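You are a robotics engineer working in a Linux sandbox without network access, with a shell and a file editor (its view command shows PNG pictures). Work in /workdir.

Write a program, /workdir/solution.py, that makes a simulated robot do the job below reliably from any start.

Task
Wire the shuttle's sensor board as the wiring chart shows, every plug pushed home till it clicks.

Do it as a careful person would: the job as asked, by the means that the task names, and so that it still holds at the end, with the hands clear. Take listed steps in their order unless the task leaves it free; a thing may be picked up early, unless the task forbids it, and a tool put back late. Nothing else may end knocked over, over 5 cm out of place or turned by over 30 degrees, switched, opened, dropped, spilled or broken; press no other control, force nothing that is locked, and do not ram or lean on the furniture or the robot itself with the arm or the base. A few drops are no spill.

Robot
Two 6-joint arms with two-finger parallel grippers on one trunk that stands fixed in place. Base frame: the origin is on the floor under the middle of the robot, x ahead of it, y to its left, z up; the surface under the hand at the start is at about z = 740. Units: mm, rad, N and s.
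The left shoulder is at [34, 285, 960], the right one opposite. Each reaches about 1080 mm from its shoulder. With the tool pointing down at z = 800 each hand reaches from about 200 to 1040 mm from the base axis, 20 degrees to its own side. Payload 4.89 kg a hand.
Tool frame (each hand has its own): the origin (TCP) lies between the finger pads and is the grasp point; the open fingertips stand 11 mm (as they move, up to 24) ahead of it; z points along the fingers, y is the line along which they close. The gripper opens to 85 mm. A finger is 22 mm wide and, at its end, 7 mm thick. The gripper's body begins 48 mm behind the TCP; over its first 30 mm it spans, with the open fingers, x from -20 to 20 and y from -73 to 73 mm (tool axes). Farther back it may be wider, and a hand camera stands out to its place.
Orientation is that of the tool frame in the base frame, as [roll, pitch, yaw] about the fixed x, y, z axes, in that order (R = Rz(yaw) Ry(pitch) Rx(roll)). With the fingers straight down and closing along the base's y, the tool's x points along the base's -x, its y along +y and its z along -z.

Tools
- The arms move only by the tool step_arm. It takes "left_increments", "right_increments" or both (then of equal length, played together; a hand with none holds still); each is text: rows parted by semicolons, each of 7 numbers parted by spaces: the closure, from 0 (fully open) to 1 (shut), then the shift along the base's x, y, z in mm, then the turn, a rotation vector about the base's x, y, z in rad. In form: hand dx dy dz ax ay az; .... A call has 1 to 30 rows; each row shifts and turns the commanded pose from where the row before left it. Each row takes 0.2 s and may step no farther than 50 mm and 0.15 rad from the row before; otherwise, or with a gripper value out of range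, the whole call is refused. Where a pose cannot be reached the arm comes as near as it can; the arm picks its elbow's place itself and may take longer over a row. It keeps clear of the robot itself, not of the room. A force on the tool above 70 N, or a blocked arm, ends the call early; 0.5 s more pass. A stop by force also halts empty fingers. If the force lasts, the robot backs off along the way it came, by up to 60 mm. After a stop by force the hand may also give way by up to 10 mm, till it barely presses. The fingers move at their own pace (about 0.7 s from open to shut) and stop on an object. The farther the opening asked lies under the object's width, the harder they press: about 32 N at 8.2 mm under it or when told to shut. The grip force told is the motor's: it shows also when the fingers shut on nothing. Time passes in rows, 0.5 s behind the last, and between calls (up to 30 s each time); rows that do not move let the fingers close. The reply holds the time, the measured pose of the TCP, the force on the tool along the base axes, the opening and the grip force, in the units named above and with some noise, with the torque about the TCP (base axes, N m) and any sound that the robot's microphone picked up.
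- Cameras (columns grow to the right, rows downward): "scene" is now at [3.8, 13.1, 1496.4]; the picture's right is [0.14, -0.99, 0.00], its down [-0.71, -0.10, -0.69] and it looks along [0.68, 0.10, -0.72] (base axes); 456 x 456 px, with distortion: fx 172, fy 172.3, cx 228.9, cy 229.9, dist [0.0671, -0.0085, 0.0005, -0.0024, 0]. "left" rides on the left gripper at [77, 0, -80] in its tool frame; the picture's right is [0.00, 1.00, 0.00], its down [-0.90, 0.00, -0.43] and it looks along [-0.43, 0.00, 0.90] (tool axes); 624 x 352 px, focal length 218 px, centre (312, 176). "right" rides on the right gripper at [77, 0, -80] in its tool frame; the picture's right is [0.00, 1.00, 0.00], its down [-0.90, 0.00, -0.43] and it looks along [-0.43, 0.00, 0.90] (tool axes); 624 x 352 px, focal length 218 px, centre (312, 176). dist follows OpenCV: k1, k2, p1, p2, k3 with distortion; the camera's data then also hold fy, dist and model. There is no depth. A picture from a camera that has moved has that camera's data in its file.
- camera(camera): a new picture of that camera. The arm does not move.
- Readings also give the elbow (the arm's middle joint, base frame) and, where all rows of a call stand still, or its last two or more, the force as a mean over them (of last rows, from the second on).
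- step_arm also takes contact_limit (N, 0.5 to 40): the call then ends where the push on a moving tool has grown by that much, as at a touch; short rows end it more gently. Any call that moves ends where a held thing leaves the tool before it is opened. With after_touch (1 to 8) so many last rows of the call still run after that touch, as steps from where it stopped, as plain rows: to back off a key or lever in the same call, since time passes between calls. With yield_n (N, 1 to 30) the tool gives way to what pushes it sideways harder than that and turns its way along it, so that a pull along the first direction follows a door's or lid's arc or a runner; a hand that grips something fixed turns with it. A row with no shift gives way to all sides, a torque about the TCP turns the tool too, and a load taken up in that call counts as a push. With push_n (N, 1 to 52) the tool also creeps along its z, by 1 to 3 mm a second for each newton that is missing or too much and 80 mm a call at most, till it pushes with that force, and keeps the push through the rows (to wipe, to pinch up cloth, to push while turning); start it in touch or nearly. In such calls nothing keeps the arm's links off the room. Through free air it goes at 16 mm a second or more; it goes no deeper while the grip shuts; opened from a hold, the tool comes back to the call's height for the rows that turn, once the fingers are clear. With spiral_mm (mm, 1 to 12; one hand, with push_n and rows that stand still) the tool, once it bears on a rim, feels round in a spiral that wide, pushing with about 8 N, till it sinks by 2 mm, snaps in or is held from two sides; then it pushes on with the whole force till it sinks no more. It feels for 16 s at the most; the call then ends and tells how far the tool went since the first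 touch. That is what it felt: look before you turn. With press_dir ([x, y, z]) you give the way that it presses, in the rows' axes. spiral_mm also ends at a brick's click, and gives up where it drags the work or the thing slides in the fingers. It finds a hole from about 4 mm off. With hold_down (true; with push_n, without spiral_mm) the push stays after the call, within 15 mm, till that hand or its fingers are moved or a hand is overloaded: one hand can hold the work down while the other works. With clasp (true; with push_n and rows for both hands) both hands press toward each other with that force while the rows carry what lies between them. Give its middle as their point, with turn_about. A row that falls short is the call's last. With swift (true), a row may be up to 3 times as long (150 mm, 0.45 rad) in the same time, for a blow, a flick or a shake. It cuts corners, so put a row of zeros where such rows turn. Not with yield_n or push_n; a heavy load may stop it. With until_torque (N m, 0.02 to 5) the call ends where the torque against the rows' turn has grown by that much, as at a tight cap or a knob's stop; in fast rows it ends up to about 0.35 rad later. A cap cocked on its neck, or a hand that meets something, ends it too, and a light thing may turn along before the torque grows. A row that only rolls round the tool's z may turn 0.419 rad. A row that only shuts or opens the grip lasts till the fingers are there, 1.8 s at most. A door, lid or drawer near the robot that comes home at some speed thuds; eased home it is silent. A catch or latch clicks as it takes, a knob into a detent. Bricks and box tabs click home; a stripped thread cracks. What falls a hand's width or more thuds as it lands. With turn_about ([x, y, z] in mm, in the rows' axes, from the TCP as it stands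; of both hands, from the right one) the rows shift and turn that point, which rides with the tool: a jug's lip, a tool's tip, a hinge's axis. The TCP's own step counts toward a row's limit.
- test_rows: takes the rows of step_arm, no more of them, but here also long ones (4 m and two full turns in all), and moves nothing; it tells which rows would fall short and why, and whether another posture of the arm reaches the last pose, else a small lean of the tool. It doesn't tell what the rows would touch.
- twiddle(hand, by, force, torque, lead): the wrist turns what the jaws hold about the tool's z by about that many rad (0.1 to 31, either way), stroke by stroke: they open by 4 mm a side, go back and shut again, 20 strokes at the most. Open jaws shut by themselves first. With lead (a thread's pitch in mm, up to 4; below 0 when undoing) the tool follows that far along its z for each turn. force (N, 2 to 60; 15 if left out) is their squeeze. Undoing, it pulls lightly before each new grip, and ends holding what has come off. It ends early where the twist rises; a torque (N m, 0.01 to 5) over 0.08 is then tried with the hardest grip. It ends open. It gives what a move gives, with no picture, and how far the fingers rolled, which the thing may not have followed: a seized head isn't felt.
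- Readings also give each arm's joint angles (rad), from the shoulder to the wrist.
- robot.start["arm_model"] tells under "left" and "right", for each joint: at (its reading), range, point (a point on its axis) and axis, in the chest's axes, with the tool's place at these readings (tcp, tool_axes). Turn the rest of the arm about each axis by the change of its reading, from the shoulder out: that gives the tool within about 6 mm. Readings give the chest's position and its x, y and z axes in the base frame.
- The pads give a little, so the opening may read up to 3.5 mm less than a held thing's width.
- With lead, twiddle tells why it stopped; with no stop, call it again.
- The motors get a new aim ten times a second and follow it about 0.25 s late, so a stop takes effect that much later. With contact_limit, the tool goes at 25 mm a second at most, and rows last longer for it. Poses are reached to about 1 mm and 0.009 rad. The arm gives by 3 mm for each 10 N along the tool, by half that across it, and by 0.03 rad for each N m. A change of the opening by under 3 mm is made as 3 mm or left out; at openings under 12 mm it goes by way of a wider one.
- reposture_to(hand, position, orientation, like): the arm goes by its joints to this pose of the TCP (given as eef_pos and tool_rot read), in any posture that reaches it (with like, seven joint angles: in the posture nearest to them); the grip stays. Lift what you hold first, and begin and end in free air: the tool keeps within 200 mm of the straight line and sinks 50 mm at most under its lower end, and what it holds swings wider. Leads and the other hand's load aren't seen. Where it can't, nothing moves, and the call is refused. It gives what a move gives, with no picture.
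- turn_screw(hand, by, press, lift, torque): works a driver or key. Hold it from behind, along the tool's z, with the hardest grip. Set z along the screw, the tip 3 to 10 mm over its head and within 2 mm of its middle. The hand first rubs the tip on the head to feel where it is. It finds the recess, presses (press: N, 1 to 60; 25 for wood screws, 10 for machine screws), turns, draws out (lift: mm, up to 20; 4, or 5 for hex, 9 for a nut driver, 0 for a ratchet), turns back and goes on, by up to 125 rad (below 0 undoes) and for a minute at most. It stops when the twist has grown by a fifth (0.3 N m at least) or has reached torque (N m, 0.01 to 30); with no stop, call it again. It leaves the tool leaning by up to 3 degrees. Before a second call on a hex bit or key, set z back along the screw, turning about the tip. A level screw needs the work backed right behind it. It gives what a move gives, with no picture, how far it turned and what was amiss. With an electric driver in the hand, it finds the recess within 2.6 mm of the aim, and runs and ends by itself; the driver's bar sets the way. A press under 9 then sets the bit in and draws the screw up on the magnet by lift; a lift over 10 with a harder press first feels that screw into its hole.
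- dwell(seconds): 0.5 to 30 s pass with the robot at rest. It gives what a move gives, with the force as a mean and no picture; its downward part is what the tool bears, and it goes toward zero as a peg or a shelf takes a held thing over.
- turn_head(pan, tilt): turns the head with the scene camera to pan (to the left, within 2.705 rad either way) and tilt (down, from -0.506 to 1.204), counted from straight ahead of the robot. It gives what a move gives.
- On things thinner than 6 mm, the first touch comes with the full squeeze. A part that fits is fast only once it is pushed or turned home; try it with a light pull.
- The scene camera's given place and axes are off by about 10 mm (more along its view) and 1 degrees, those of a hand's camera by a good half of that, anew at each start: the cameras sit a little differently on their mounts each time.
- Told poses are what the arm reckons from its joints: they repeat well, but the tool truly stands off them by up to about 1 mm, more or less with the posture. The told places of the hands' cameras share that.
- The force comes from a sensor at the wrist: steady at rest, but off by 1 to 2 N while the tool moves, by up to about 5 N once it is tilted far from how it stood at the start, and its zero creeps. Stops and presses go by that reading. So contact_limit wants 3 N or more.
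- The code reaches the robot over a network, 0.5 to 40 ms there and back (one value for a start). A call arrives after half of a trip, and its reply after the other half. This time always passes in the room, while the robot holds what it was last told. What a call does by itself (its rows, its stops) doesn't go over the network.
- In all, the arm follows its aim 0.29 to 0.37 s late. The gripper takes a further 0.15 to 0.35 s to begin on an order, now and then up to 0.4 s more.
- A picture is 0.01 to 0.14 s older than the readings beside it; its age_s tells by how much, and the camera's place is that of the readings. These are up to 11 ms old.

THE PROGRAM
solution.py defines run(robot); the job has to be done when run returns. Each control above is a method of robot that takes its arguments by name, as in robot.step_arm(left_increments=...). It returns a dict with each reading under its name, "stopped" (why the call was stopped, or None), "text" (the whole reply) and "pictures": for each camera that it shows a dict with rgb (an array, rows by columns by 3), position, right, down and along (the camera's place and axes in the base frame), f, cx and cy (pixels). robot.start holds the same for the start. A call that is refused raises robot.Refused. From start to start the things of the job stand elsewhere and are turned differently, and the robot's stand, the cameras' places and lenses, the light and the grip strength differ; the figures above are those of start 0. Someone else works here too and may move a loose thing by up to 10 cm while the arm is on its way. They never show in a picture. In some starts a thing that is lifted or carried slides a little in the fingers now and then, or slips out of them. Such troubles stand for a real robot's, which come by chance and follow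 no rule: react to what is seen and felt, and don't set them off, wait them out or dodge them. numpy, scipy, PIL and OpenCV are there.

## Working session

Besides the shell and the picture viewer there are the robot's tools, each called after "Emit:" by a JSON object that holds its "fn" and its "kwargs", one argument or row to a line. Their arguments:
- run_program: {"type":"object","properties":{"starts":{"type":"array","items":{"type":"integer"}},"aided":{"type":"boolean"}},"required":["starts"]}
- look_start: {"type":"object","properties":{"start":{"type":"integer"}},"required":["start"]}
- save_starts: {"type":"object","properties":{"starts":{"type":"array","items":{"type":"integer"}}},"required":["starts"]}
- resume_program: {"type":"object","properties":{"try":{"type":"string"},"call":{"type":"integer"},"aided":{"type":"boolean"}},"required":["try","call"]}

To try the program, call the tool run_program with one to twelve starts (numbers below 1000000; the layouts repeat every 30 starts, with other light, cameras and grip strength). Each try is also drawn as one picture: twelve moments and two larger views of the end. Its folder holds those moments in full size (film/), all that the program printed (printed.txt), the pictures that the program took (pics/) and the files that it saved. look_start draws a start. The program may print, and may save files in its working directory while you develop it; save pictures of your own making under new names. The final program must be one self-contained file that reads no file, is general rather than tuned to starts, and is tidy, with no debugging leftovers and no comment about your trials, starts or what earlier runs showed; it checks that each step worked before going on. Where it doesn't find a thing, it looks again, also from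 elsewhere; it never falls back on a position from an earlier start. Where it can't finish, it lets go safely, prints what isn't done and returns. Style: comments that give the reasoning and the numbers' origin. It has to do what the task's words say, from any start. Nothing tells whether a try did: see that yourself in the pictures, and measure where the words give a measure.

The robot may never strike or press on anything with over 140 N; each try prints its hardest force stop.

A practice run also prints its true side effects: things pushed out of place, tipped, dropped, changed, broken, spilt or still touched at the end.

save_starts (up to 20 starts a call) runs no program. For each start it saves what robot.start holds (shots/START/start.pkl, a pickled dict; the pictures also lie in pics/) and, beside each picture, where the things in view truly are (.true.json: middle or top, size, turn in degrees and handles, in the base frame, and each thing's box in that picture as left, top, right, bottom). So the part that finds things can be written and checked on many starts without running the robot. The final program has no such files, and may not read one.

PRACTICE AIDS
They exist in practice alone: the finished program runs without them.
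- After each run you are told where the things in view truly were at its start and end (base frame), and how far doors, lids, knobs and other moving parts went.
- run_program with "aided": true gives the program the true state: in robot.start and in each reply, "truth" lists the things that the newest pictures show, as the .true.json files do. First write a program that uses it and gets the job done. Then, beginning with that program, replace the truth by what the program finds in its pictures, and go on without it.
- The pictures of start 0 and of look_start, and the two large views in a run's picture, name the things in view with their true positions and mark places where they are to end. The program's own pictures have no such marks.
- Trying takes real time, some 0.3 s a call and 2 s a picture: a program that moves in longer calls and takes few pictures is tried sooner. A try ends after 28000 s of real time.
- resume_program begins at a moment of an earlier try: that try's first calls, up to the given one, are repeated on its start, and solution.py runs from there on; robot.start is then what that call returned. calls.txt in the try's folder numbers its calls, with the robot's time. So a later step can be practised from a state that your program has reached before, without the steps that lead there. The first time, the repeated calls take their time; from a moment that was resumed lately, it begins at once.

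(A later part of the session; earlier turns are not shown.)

```bash
cd /workdir; ls; wc -l src/*.py
```

```text
base.py
build.sh
core.py
dev.py
log.txt
maps.py
mont.py
pics
runs
shots
solution.py
src
src_v1
src_v2
start0
t1.py
t2.py
t3.py
track.py
util.py
view
x_collect.py
x_roll.py
  105 src/10_geom.py
  116 src/20_arm.py
  190 src/30_board.py
  244 src/40_table.py
    4 src/50_chart.py
  549 src/60_job.py
   48 src/dbg.py
 1256 total
```

```bash
cd /workdir; cat src/10_geom.py src/20_arm.py
```

```text
import copy

import cv2
import numpy as np
from scipy import ndimage, optimize, sparse
from scipy.sparse import csgraph
from scipy.spatial.transform import Rotation

UP = np.array([0.0, 0.0, 1.0])
SIDE = {"left": 1, "right": -1}

# The robot, from its description.
TABLE_Z = 740.0
CAMERA_AT = np.array([77.0, 0.0, -80.0])    # in the tool frame
CAMERA_LEAN = 0.4448                        # from the tool's z towards its -x
FULL_OPENING = 85.0
PAD_HALF_WIDTH = 11.0
PAD_THICKNESS = 7.0


# ---------------------------------------------------------------- geometry

def turn(vector):
    return Rotation.from_rotvec(vector).as_matrix()


def heading(yaw):
    return np.array([np.cos(yaw), np.sin(yaw), 0.0])


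def wrap(angle):
    return (angle + np.pi) % (2 * np.pi) - np.pi


FINGERS_DOWN = np.diag([-1.0, 1.0, -1.0])


def tool_axes(yaw, tilt, roll):
    """Fingers down, their tips swung by tilt towards yaw (away from the camera) and by roll to its left."""
    return Rotation.from_euler("ZYX", [yaw, -tilt, roll]).as_matrix() @ FINGERS_DOWN


def finger_reach(opening):
    """How far the fingertips stand ahead of the TCP: 11 mm open, 24 shut, on a circle between."""
    return 24.3 - 13.3 * (max(opening - 12.0, 0.0) / 73.0) ** 2


class View:
    """A hand camera's picture, with the camera's place corrected for its mount."""

    def __init__(self, picture, opening, mount):
        self.rgb = np.ascontiguousarray(picture["rgb"])
        self.f = picture["f"]
        # The told centre counts from the picture's corner, arrays count from the first pixel's middle.
        self.centre = np.array([picture["cx"], picture["cy"]]) - 0.5
        self.told_origin = np.array(picture["position"], float)
        self.told_axes = Rotation.from_matrix(
            np.array([picture["right"], picture["down"], picture["along"]]).T).as_matrix()
        s, c = np.sin(CAMERA_LEAN), np.cos(CAMERA_LEAN)
        self.tool = self.told_axes @ np.array([[0, 1, 0], [-c, 0, -s], [-s, 0, c]])
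        self.tcp = self.told_origin - self.tool @ CAMERA_AT
        self.opening = opening
        self.set_mount(mount)

    def set_mount(self, mount):
        """mount: the camera's true shift (mm) and turn (rad), in its own axes."""
        self.origin = self.told_origin + self.told_axes @ mount[:3]
        self.axes = self.told_axes @ turn(mount[3:])

    def project(self, points):
        local = (np.asarray(points) - self.origin) @ self.axes
        return self.centre + self.f * local[..., :2] / np.maximum(local[..., 2:], 1.0)

    def rays(self, pixels):
        flat = (np.asarray(pixels, float) - self.centre) / self.f
        return flat @ self.axes[:, :2].T + self.axes[:, 2]

    def sample(self, points, image=None):
        """The picture (or an image of its size) at a grid of points in space."""
        at = self.project(points).astype(np.float32)
        if image is None:
            return cv2.remap(self.rgb, at, None, cv2.INTER_CUBIC, borderMode=cv2.BORDER_REPLICATE)
        return cv2.remap(image, at, None, cv2.INTER_NEAREST)

    def cover(self, mask, points, margin):
        """Clears the pixels of mask that the convex hull of points hides."""
        hull = cv2.convexHull(np.clip(self.project(points), -5000, 5000).astype(np.int32))
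        cv2.fillConvexPoly(mask, hull, 0)
        cv2.polylines(mask, [hull], True, 0, 2 * margin)

    def unhidden(self, margin=4):
        """1 where the picture shows the room rather than the hand's own fingers."""
        mask = np.zeros(self.rgb.shape[:2], np.uint8)
        mask[2:-2, 2:-2] = 1
        half, tip = self.opening / 2, finger_reach(self.opening)
        # Sections through a finger: (z, half its depth, inner y, outer y).
        sections = [(tip, 11, half, half + 8), (tip - 18, 11, half, half + 12),
                    (tip - 38, 13, half, half + 14), (tip - 50, 20, half - 3, half + 26),
                    (-62, 20, 0, 75)]
        for side in (1, -1):
            for pair in zip(sections, sections[1:]):
                corners = [[sx * x, side * y, z] for z, x, *ys in pair for y in ys for sx in (1, -1)]
                self.cover(mask, self.tcp + np.array(corners) @ self.tool.T, margin)
        return mask



# ---------------------------------------------------------------- the arms

def play(rows, **options):
    """Plays each arm's rows of shift and turn together; returns why they were stopped, or None."""
    texts = {f"{arm.name}_increments": ";".join(
        " ".join(f"{x:.5f}" for x in (1 - arm.opening / FULL_OPENING, *row)) for row in own)
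        for arm, own in rows.items()}
    reply = next(iter(rows)).robot.step_arm(**texts, **options)
    for arm in rows:
        arm.reply = reply
        arm.clicks += (reply.get("heard") or "").count("snap")
    return reply["stopped"]


def move(ways, stride=40.0, **options):
    """Takes each arm through its poses in rows of stride mm; returns why it was stopped, or None.

    The angles change as numbers, so the wrist never takes the way round through its stop.
    """
    steps, last = [], np.array([arm.aim for arm in ways])
    for poses in zip(*ways.values()):
        change = np.array(poses, float) - last
        # Rows turn at a pace that matches their stride, up to 0.12 rad (0.15 is allowed).
        count = int(np.ceil(max(np.linalg.norm(change[:, :3], axis=1).max() / stride,
                                np.linalg.norm(change[:, 3:], axis=1).max() / min(0.12, stride / 150), 1)))
        steps += [last + change * (i + 1) / count for i in range(count)]
        last = steps[-1]
    for first in range(0, len(steps), 30):
        rows = {arm: [arm.row_to(step[k]) for step in steps[first:first + 30]] for k, arm in enumerate(ways)}
        stopped = play(rows, **options)
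        if stopped:
            for arm in ways:
                arm.aim_as_measured()
            return stopped
    return None


class Arm:
    """One arm. Its aim is a pose of six numbers: the TCP's x, y, z, then yaw, tilt and roll."""

    def __init__(self, robot, name):
        self.robot, self.name, self.side = robot, name, SIDE[name]
        self.reply = robot.start
        self.opening = FULL_OPENING
        self.mount = np.zeros(6)
        self.clicks = 0
        self.aim = np.zeros(6)
        self.aim_as_measured()

    def read(self, what):
        return np.array(self.reply[f"{self.name}_{what}"], float)

    @property
    def position(self):
        return self.read("eef_pos")

    @property
    def axes(self):
        return Rotation.from_euler("xyz", self.read("tool_rot")).as_matrix()

    @property
    def width(self):
        return float(self.read("width"))

    @property
    def force(self):
        return self.read("contact_force")

    def spare_reach(self, pose):
        """By how many mm a pose near the table lies within reach.

        By test_rows the wrist, 240 mm behind the TCP, keeps within 920 mm of a point by the shoulder.
        """
        wrist = pose[:3] - 240 * tool_axes(*pose[3:])[:, 2]
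        return 920 - np.hypot(wrist[0] - 60, wrist[1] - self.side * 420)

    def aim_as_measured(self):
        yaw, pitch, roll = Rotation.from_matrix(self.axes @ FINGERS_DOWN).as_euler("ZYX")
        self.aim = np.r_[self.position, self.aim[3] + wrap(yaw - self.aim[3]), -pitch, roll]

    def row_to(self, pose):
        """The row from the aim to a pose, which becomes the aim."""
        twist = Rotation.from_matrix(tool_axes(*pose[3:]) @ tool_axes(*self.aim[3:]).T).as_rotvec()
        row, self.aim = np.r_[pose[:3] - self.aim[:3], twist], pose
        return row

    def wait(self, rows=1, **options):
        return play({self: np.zeros((rows, 6))}, **options)

    def move(self, *poses, **options):
        return move({self: poses}, **options)

    def shift(self, by, **options):
        return self.move(self.aim + np.r_[by, 0, 0, 0], **options)

    def trim(self):
        """Takes out what the arm stands off its aim in free air (a stop leaves up to 2 mm)."""
        for _ in range(2):
            error = self.aim[:3] - self.position
            twist = Rotation.from_matrix(tool_axes(*self.aim[3:]) @ self.axes.T).as_rotvec()
            if np.linalg.norm(error) > 8 or (np.linalg.norm(error) < 0.9 and np.linalg.norm(twist) < 0.012):
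                return
            play({self: [np.r_[error, twist]]})

    def look(self):
        # The picture may be 0.14 s older than the camera's told place, so let the arm come to rest.
        self.wait()
        return View(self.robot.camera(camera=self.name)["pictures"][self.name], self.width, self.mount)

    def rest(self):
        """Up and out to the side, clear of the other arm and of its camera's view."""
        home = np.array([560.0, self.side * 520.0, 1060.0, 0.0, 0.0, 0.0])
        if np.abs(self.aim - home).max() > 1:
            self.move(np.r_[self.aim[:2], max(self.aim[2], 900.0), self.aim[3:]], home)
```

```bash
cd /workdir; cat src/30_board.py src/40_table.py src/50_chart.py
```

```text
# ---------------------------------------------------------------- the board

# The board, measured in close pictures. Its sockets stand in one level row on upright faces.
SOCKET_HEIGHT = 52.0                # over the table
SOCKET_RADII = (4.5, 7.2, 10.0)     # the hole and the two edges of the ring round it
PORT_PITCH = 40.0
PORTS = 5


class Board:
    """The board's frame: u runs out from the sockets' faces, v along them to the left from the middle port."""

    def __init__(self, x, y, z, yaw):
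        self.origin, self.yaw = np.array([x, y, z]), yaw
        self.inward, self.left = heading(yaw), heading(yaw + np.pi / 2)
        self.ports = PORT_PITCH * (PORTS // 2 - np.arange(PORTS))   # v of ports 1 to 5
        self.sensors = []                                           # v of the sensors' sockets

    def point(self, u, v, z):
        u, v, z = (np.asarray(a, float)[..., None] for a in (u, v, z))
        return self.origin - u * self.inward + v * self.left + (z - self.origin[2]) * UP

    def socket(self, v):
        return self.origin + v * self.left

    def place(self, point):
        offset = point - self.origin
        return np.array([-offset @ self.inward, offset @ self.left])

    def pose(self, u, v, z, yaw=0.0, tilt=0.0):
        return np.r_[self.point(u, v, z), self.yaw + yaw, tilt, 0.0]

    def face(self, v, half_width, half_height, scale, rise=0.0):
        """A grid of points on the faces' plane, as seen from the front, with scale points a mm."""
        across = np.arange(-half_width * scale, half_width * scale + 1) / scale
        down = np.arange(-half_height * scale, half_height * scale + 1) / scale
        return self.point(0.0, v - across[None, :], self.origin[2] + rise - down[:, None])


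def ring_score(rgb, scale):
    """How well the edges round each pixel run along a socket's circles, from -1 to 1.

    The faces are white, grey or black and the ring mirrors the room, so only the edges'
    direction counts, not their sign, and their strength only by its root.
    """
    grey = cv2.GaussianBlur(rgb.astype(np.float32).mean(2), (0, 0), max(0.4 * scale, 0.7))
    slope = cv2.Sobel(grey, -1, 1, 0) + 1j * cv2.Sobel(grey, -1, 0, 1)
    strength = np.sqrt(np.abs(slope) * scale + 1e-6)
    edges = (slope / (np.abs(slope) + 1e-6)) ** 2 * strength
    y, x = np.mgrid[-12 * scale:12 * scale + 1, -12 * scale:12 * scale + 1] / scale
    radius = np.hypot(x, y) + 1e-6
    weight = sum(np.exp(-2 * (radius - r) ** 2) / r for r in SOCKET_RADII)
    weight /= weight.sum()
    kernel = weight * ((x + 1j * y) / radius) ** 2
    agreement = cv2.filter2D(edges.real, -1, kernel.real) + cv2.filter2D(edges.imag, -1, kernel.imag)
    return agreement / (cv2.filter2D(strength, -1, weight) + 1.0)


def row_score(view, board, half_width, leeway):
    """The ring score along the row of sockets, one value a mm from left to right; NaN where unseen."""
    grid = board.face(0.0, half_width, 12 + leeway, 1)
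    score = ring_score(view.sample(grid), 1)[12:-12].max(0)
    seen = ndimage.minimum_filter1d(view.sample(grid, view.unhidden(10)).min(0), 25)
    return np.where(seen > 0, score, np.nan)


def find_controller(view):
    """The board's rough frame from five rings at the ports' pitch, and its score."""
    xs, half = np.arange(700.0, 1050.0, 3.0), 500
    z = TABLE_Z + SOCKET_HEIGHT
    scores = np.nan_to_num([row_score(view, Board(x, 0, z, 0), half, 1) for x in xs])
    scores = ndimage.maximum_filter(scores, (1, 3))
    best, found = 0.0, None
    for yaw in np.arange(-0.32, 0.33, 0.04):
        along = PORT_PITCH * (np.arange(PORTS) - PORTS // 2)
        ports = [ndimage.shift(scores, (v * np.sin(yaw) / 3, v * np.cos(yaw)), order=1) for v in along]
        # The weakest port counts by half, or a row that is one port off would do nearly as well.
        total = (np.mean(ports, 0) + np.min(ports, 0)) / 2
        i, j = np.unravel_index(total.argmax(), total.shape)
        if total[i, j] > best:
            best, found = total[i, j], Board(xs[i], half - j, z, yaw)
    return found, best


def sight_socket(view, board, v, leeway):
    """The pixel of the socket within leeway mm of its expected place, or None."""
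    grid = board.face(v, 12 + leeway, 12 + leeway, 3)
    towards = board.socket(v) - view.origin
    distance = np.linalg.norm(towards)
    # The ring must be in view, and at least 9 pixels across in its narrowest direction.
    pixels = 2 * SOCKET_RADII[-1] * view.f / distance * (towards @ board.inward) / distance
    inner = slice(3 * leeway, -3 * leeway)
    if pixels < 9 or not view.sample(grid, view.unhidden(10))[inner, inner].all():
        return None
    score = ring_score(view.sample(grid), 3)[36:-36, 36:-36]
    i, j = np.unravel_index(score.argmax(), score.shape)
    if score[i, j] < 0.5 or min(i, j) == 0 or max(i, j) == len(score) - 1:
        return None
    down, across = (k + (a - c) / (2 * (a - 2 * b + c)) for k, (a, b, c) in
                    ((i, score[i - 1:i + 2, j]), (j, score[i, j - 1:j + 2])))
    return view.project(board.socket(v + leeway - across / 3) + (leeway - down / 3) * UP)


def adjust(board, views, arms, leeway):
    """Fits the board, its sensors' places and both cameras' mounts to the sockets in views.

    Returns the new board and, for each socket, how many sightings agree with it to a pixel or two.
    """
    rows = np.r_[board.ports, board.sensors]
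    sightings = [(view, k, pixel) for _, view in views for k, v in enumerate(rows)
                 if (pixel := sight_socket(view, board, v, leeway)) is not None]

    def apply(x):
        fitted = Board(*x[:4])
        fitted.sensors = list(x[16:])
        for arm, mount in zip(arms, x[4:16].reshape(2, 6)):
            arm.mount = mount
        for arm, view in views:
            view.set_mount(arm.mount)
        return fitted

    def errors(x):
        fitted = apply(x)
        rows = np.r_[fitted.ports, fitted.sensors]
        # A sighting is good to half a pixel; a mount is known to about 6 mm and 0.01 rad beforehand.
        return np.concatenate([view.project(fitted.socket(rows[k])) - pixel for view, k, pixel in sightings]
                              + [0.5 * x[4:16] / np.tile([6, 6, 6, 0.01, 0.01, 0.01], 2)])

    start = np.r_[board.origin, board.yaw, arms[0].mount, arms[1].mount, board.sensors]
    fit = optimize.least_squares(errors, start, loss="soft_l1", f_scale=0.7, x_scale="jac")
    good = np.linalg.norm(errors(fit.x)[:-12].reshape(-1, 2), axis=1) < 2.0
    counts = np.bincount([k for (_, k, _), ok in zip(sightings, good) if ok], minlength=len(rows))
    return apply(fit.x), counts


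def find_sensors(board, views):
    """The v of the five best rings in the row beside the controller, from left to right."""
    half = 520
    scores = np.array([row_score(view, board, half, 3) for _, view in views])
    seen = np.isfinite(scores).sum(0)
    # Half a view's worth of doubt keeps a chance match in one picture from winning.
    score = np.nansum(ndimage.maximum_filter1d(np.nan_to_num(scores), 5), 0) / (seen + 0.5)
    vs = half - np.arange(len(score))
    score[np.abs(vs) < board.ports[0] + PORT_PITCH] = 0
    found = []
    for _ in range(PORTS):
        found.append(float(vs[score.argmax()]))
        score[np.abs(vs - found[-1]) < PORT_PITCH] = 0
    return sorted(found, reverse=True)


class Unfinished(Exception):
    """The job cannot go on."""


def survey_board(arms):
    """Finds the sockets and calibrates the hand cameras on them."""
    board = None
    for y, z in ((60, 940), (-60, 940), (200, 980), (-200, 980)):
        arm, other = arms if y > 0 else arms[::-1]
        other.rest()
        arm.move([690, y, z, 0, 0.7, 0])
        board, score = find_controller(arm.look())
        if score > 0.5:
            break
    else:
        raise Unfinished("the controller's ports were not found")
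    views = []
    for extra in (0.0, 30.0):
        for arm, other in (arms, arms[::-1]):
            other.rest()
            # Views from the front show the sockets best; those turned far to either side, as
            # in picking plugs, tell the camera's mount from the board's place.
            s = arm.side
            for u, v, z, yaw, tilt in ((120, 20, 880, 0, 0.8), (130, 90, 860, -1.2, 0.15),
                                       (80, 170, 900, 0, 0.1), (130, 140, 860, 1.2, 0.15),
                                       (120, 220, 880, 0, 0.8), (120, 360, 880, 0, 0.6)):
                arm.move(board.pose(u + extra, s * (v + extra), z, s * yaw, tilt))
                views.append((arm, arm.look()))
        board.sensors = []
        board, _ = adjust(board, views, arms, 14)
        board, _ = adjust(board, views, arms, 5)
        board.sensors = find_sensors(board, views)
        for leeway in (7, 3):
            board, counts = adjust(board, views, arms, leeway)
        if counts.min() >= 2:
            return board, views
    raise Unfinished("not all sockets were found")



# ---------------------------------------------------------------- the leads on the table

# Hue (rad, red = 0) and depth of each lead's colour, measured relative to the grey table.
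HUES = {"red": (0.03, 0.80), "yellow": (0.90, 1.10), "green": (2.24, 0.50), "blue": (-2.40, 0.65)}
COLOURS = (*HUES, "white")

# A plug, measured in close pictures, along its axis from the middle of its coloured body.
PLUG_RADIUS, CORD_RADIUS = 8.0, 2.25
PLUG_TIP, PLUG_COLLAR, PLUG_BODY, PLUG_TAIL = 35.0, 24.0, 12.0, -24.0
LEAD_LENGTH = 515.0         # between the two bodies, as a lead lies after a pull
PLATE_EDGE = 31.0           # u of the edge of the board's base plate
PLATE_OVERHANG = 68.0       # of the plate beyond the outermost sockets
PLATE_HEIGHT = 8.0


def chroma(rgb):
    """Colour as a complex number: its angle is the hue, its size the distance from grey."""
    return rgb @ np.exp(2j * np.pi * np.arange(3) / 3)


def colour_shares(rgb):
    """For each coloured lead, how much (0 to 1) of each white-balanced pixel it fills.

    A hue between two leads' hues is shared between them, as where their cords cross.
    """
    tint = chroma(rgb)
    knots = [hue + edge for hue, _ in HUES.values() for edge in (-0.2, 0.2)]
    return {colour: np.clip(np.abs(tint) / depth, 0, 1)
            * np.interp(np.angle(tint), knots, np.repeat([other == colour for other in HUES], 2), period=2 * np.pi)
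            for colour, (_, depth) in HUES.items()}


def plug_outline(a):
    """The radius of a plug and its cord at a mm along it."""
    return np.interp(a, [PLUG_TAIL, -PLUG_BODY - 1, -PLUG_BODY, PLUG_COLLAR, PLUG_COLLAR + 1, PLUG_TIP, PLUG_TIP + 1],
                     [CORD_RADIUS, 5.5, PLUG_RADIUS, PLUG_RADIUS, 4.0, 4.0, -2.0])


class Spot:
    """A place on the table (u, v) with a direction (yaw from the board's inward direction)."""

    def __init__(self, u, v, yaw, score=0.0):
        self.u, self.v, self.yaw, self.score = u, v, wrap(yaw), score

    def at(self, along, across=0.0):
        """The (u, v) of points given along the direction and to the left of it."""
        s, c = np.sin(self.yaw), np.cos(self.yaw)
        return self.u - c * along + s * across, self.v + s * along + c * across

    def turned(self, by):
        return Spot(self.u, self.v, self.yaw + by)

    def distance(self, other):
        return np.hypot(self.u - other.u, self.v - other.v)


class Table:
    """The table from above at a cell a mm, pieced from views: where each colour lies, and the plugs."""

    U, V = np.mgrid[-130:340, -800:800].astype(float)

    def __init__(self, board, views, edges=None):
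        """edges: the u of the table's front edge and the v of its right and left ends, once known."""
        self.plate = ((self.U < PLATE_EDGE + 4) & (self.V < board.sensors[0] + PLATE_OVERHANG)
                      & (self.V > board.sensors[-1] - PLATE_OVERHANG))
        ground = ~self.plate
        if edges is not None:
            ground &= (self.U < edges[0] + 5) & (self.V > edges[1]) & (self.V < edges[2])
        self.shares = {colour: np.zeros(self.U.shape, np.float32) for colour in COLOURS}
        self.bare = np.zeros(self.U.shape, bool)
        # Seen from any side, a round plug is centred on where its axis lies.
        grid = board.point(self.U, self.V, TABLE_Z + PLUG_RADIUS)
        nearest = np.full(self.U.shape, np.inf)
        for view in views:
            # Beyond 55 degrees from the vertical a plug's outline is smeared too far.
            distance = np.linalg.norm(grid - view.origin, axis=2)
            seen = ((view.sample(grid, view.unhidden()) > 0)
                    & (distance < 1.75 * (view.origin[2] - TABLE_Z)))
            if (seen & ground).sum() < 1000:
                continue
            shares, bare = self.classify(view.sample(grid), seen & ground)
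            better = seen & (distance < nearest)
            nearest[better], self.bare[better] = distance[better], bare[better]
            for colour in COLOURS:
                self.shares[colour][better] = (shares[colour] * ground)[better]
        self.seen = np.isfinite(nearest)
        self.plugs, self.cords = {}, {}
        for colour in COLOURS:
            self.plugs[colour] = self.find_plugs(colour)
            if colour != "white":
                # Their shining metal is not part of the white lead, which comes last.
                self.shares["white"][self.outlines(self.plugs[colour], 4)] = 0
            # Specks and glints are smaller than 30 mm of cord.
            pieces, _ = ndimage.label(self.shares[colour] > 0.33)
            self.cords[colour] = (pieces > 0) & (np.bincount(pieces.ravel())[pieces] > 150)

    @staticmethod
    def classify(rgb, ground):
        """Each colour's share of each cell, and where the table's top is, in one view from above."""
        rgb = cv2.GaussianBlur(rgb.astype(np.float32), (0, 0), 0.8)
        # The floor is far darker than the table, which fills most of the rest.
        light = rgb[ground].mean(1)
        grey = np.median(rgb[ground][light > 0.65 * np.percentile(light, 85)], axis=0)
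        rgb /= grey
        level, tinted = rgb.min(2), np.abs(chroma(rgb)) > 0.2
        plain = ground & (level > 0.5) & ~tinted
        # The hand shades the table unevenly, so white is judged against a median over 45 mm,
        # with the coloured leads and their shadows painted over.
        weight = ndimage.binary_erosion(plain, iterations=4).astype(np.float32)
        smooth = (cv2.blur(level * weight, (61, 61)) + 0.01) / (cv2.blur(weight, (61, 61)) + 0.01)
        background = cv2.medianBlur(np.clip(100 * np.where(weight > 0, level, smooth), 1, 255).astype(np.uint8), 45) / 100
        # White is some 35 % brighter than the table, unless the picture's range ends before that.
        contrast = np.clip(255 / grey.max() - background, 0.12, 0.35 * background)
        shares = colour_shares(rgb)
        shares["white"] = np.clip(1.2 * (level - background) / contrast - 0.2, 0, 1)
        return shares, plain

    def read(self, layer, u, v):
        cells = np.broadcast_arrays(u - self.U[0, 0], v - self.V[0, 0])
        return ndimage.map_coordinates(layer, cells, output=np.float32, order=1, prefilter=False)

    def find_plugs(self, colour):
        """The best two matches of a plug's coloured outline, from left to right."""
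        share = self.shares[colour]
        a, b = (x.ravel() for x in np.mgrid[-44:46:1.5, -13.5:14:1.5])
        outline = np.clip(0.5 + (plug_outline(a) - np.abs(b)) / 3, 0, 1)
        metal = np.clip(0.5 + (a - PLUG_BODY) / 3, 0, 1)
        # Metal has no colour, but it may shine as bright as white does.
        keep = (outline * metal < 0.1) | (colour != "white")
        a, b, pattern = a[keep], b[keep], (outline * (1 - metal))[keep]
        pattern = (pattern - pattern.mean()) / np.linalg.norm(pattern - pattern.mean())

        def mismatch(x):
            values = self.read(share, *Spot(*x).at(a, b))
            return -(values @ pattern) / (np.linalg.norm(values - values.mean()) + 1.0)

        def refine(start):
            simplex = start + np.vstack([np.zeros(3), np.diag([2, 2, 0.1])])
            fit = optimize.minimize(mismatch, start, method="Nelder-Mead",
                                    options={"initial_simplex": simplex, "xatol": 0.02})
            return Spot(*fit.x, score=-fit.fun)

        def cord_behind(spot):
            """A shining pin looks much like a white tail, but only the tail has a cord behind it."""
            return self.read(share, *spot.at(*np.mgrid[-70:-44:2, -12:13])).max(1).mean()

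        blobs, found = cv2.blur(share, (13, 13)), []
        for _ in range(5):
            cell = np.unravel_index(blobs.argmax(), blobs.shape)
            if blobs[cell] < 0.4:
                break
            blob = Spot(self.U[cell], self.V[cell], 0.0)
            blobs[np.hypot(self.U - blob.u, self.V - blob.v) < 22] = 0
            rough = min((np.r_[Spot(blob.u, blob.v, yaw).at(along), yaw]
                         for yaw in np.arange(-np.pi, np.pi, 0.2) for along in (-10, -3, 4)), key=mismatch)
            found.append(max((refine(rough), refine(rough + [0, 0, np.pi])),
                             key=lambda spot: spot.score + 0.3 * cord_behind(spot)))
        plugs = []
        for spot in sorted(found, key=lambda spot: -spot.score):
            whole = self.read(self.seen, *spot.at(np.array([PLUG_TAIL, 0, PLUG_COLLAR]))).all()
            if spot.score > 0.75 and whole and all(spot.distance(plug) > 25 for plug in plugs):
                plugs.append(spot)
        return sorted(plugs[:2], key=lambda spot: -spot.v)

    def outlines(self, plugs, margin=0):
        """The cells that these plugs cover."""
        mask = np.zeros(self.U.shape, np.uint8)
        a = np.array([PLUG_TAIL, -PLUG_BODY, PLUG_COLLAR, PLUG_TIP + margin])
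        b = np.array([CORD_RADIUS, PLUG_RADIUS, PLUG_RADIUS, 4.0]) + margin
        for plug in plugs:
            u, v = plug.at(np.r_[a, a[::-1]], np.r_[b, -b[::-1]])
            cv2.fillConvexPoly(mask, np.c_[v - self.V[0, 0], u - self.U[0, 0]].round().astype(np.int32), 1)
        return mask > 0

    def other_plugs(self, plug):
        return self.outlines([other for plugs in self.plugs.values() for other in plugs if other is not plug])

    def other_cords(self, colour):
        return np.any([self.cords[other] for other in COLOURS if other != colour], axis=0)

    def touches(self, layer, spot, back, ahead, half_width):
        """Whether more than a few stray cells of layer lie in a rectangle round the spot."""
        return self.read(layer, *spot.at(*np.mgrid[-back:ahead + 1, -half_width:half_width + 1])).sum() > 6

    def cord_spots(self, colour):
        """Spots along the middle of a lead's cord, about 5 mm apart; each may point either way."""
        share = cv2.GaussianBlur(self.shares[colour], (0, 0), 2.0)
        slope = cv2.Sobel(share, -1, 0, 1) + 1j * cv2.Sobel(share, -1, 1, 0)
        # A cord's two edges slope opposite ways, so they add up when their angle is doubled.
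        across = ndimage.gaussian_filter(slope ** 2, 5)
        straight = np.abs(across) > 0.8 * ndimage.gaussian_filter(np.abs(slope) ** 2, 5)
        middle = (share > 0.25) & (share > 0.93 * ndimage.maximum_filter(share, 5))
        cells = np.argwhere(middle & straight & self.cords[colour] & ~self.outlines(self.plugs[colour], 14))
        _, picks = np.unique(cells // 6, axis=0, return_index=True)
        return [Spot(self.U[i, j], self.V[i, j], np.pi / 2 - np.angle(across[i, j]) / 2) for i, j in cells[picks]]

    def free_end(self, colour, start):
        """The end of a lead away from a spot on it: its plug, or where its cord is last seen."""
        if plugs := [plug for plug in self.plugs[colour] if plug.distance(start) > 30]:
            return plugs[0]
        u, v = self.U[self.cords[colour]], self.V[self.cords[colour]]
        far = np.hypot(u - start.u, v - start.v).argmax()
        return Spot(u[far], v[far], np.arctan2(v[far] - start.v, start.u - u[far]))

    def ends(self, colour):
        """A lead's two ends from left to right."""
        first = self.free_end(colour, Spot(0.0, self.V.min(), 0.0))
        ends = first, self.free_end(colour, first)
        if not first.score:
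            ends = self.free_end(colour, ends[1]), ends[1]
        return sorted(ends, key=lambda end: -end.v)

    def trace(self, colour):
        """The u and v along a lead, left end first, 2 mm apart: the cheapest way over its colour."""
        cost = 1 / (0.03 + cv2.blur(self.shares[colour], (3, 3))[::2, ::2] ** 2)
        index = np.arange(cost.size).reshape(cost.shape)
        here, graph = index[:-1, 1:-1].ravel(), 0
        for down, right in ((0, 1), (1, -1), (1, 0), (1, 1)):
            there = here + down * cost.shape[1] + right
            price = (cost.flat[here] + cost.flat[there]) * np.hypot(down, right)
            graph = graph + sparse.csr_array((price, (here, there)), shape=(cost.size, cost.size))
        first, last = (np.hypot(self.U - end.u, self.V - end.v)[::2, ::2].argmin() for end in self.ends(colour))
        _, previous = csgraph.dijkstra(graph, directed=False, indices=last, return_predecessors=True)
        way = [first]
        while way[-1] != last:
            way.append(previous[way[-1]])
        u, v = (ndimage.gaussian_filter1d(grid[::2, ::2].flat[way], 2, mode="nearest") for grid in (self.U, self.V))
        length = np.r_[0, np.cumsum(np.hypot(np.diff(u), np.diff(v)))]
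        return np.array([np.interp(np.arange(0, length[-1] + 1, 2), length, x) for x in (u, v)])

    def covered(self, colour, other, way):
        """On how many points of a lead's way the other colour shows instead of its own."""
        return np.clip(self.read(self.shares[other] * self.cords[other], *way)
                       - self.read(self.shares[colour], *way), 0, 1).sum()

    def edges(self):
        """The u of the table's front edge and the v of its right and left ends."""
        rows = self.bare[:, np.abs(self.V[0]) < 400].mean(1) > 0.3
        columns = self.bare[(self.U[:, 0] > 80) & (self.U[:, 0] < 240)].mean(0) > 0.4
        runs, _ = ndimage.label(ndimage.binary_closing(columns, iterations=25))
        along = self.V[0, runs == np.bincount(runs[columns]).argmax()]
        return self.U[rows, 0].max(), along.min(), along.max()


def read_chart(arms, board, views):
    return [("yellow", 1), ("green", 2), ("blue", 0), ("red", 4), ("white", 3)]
```

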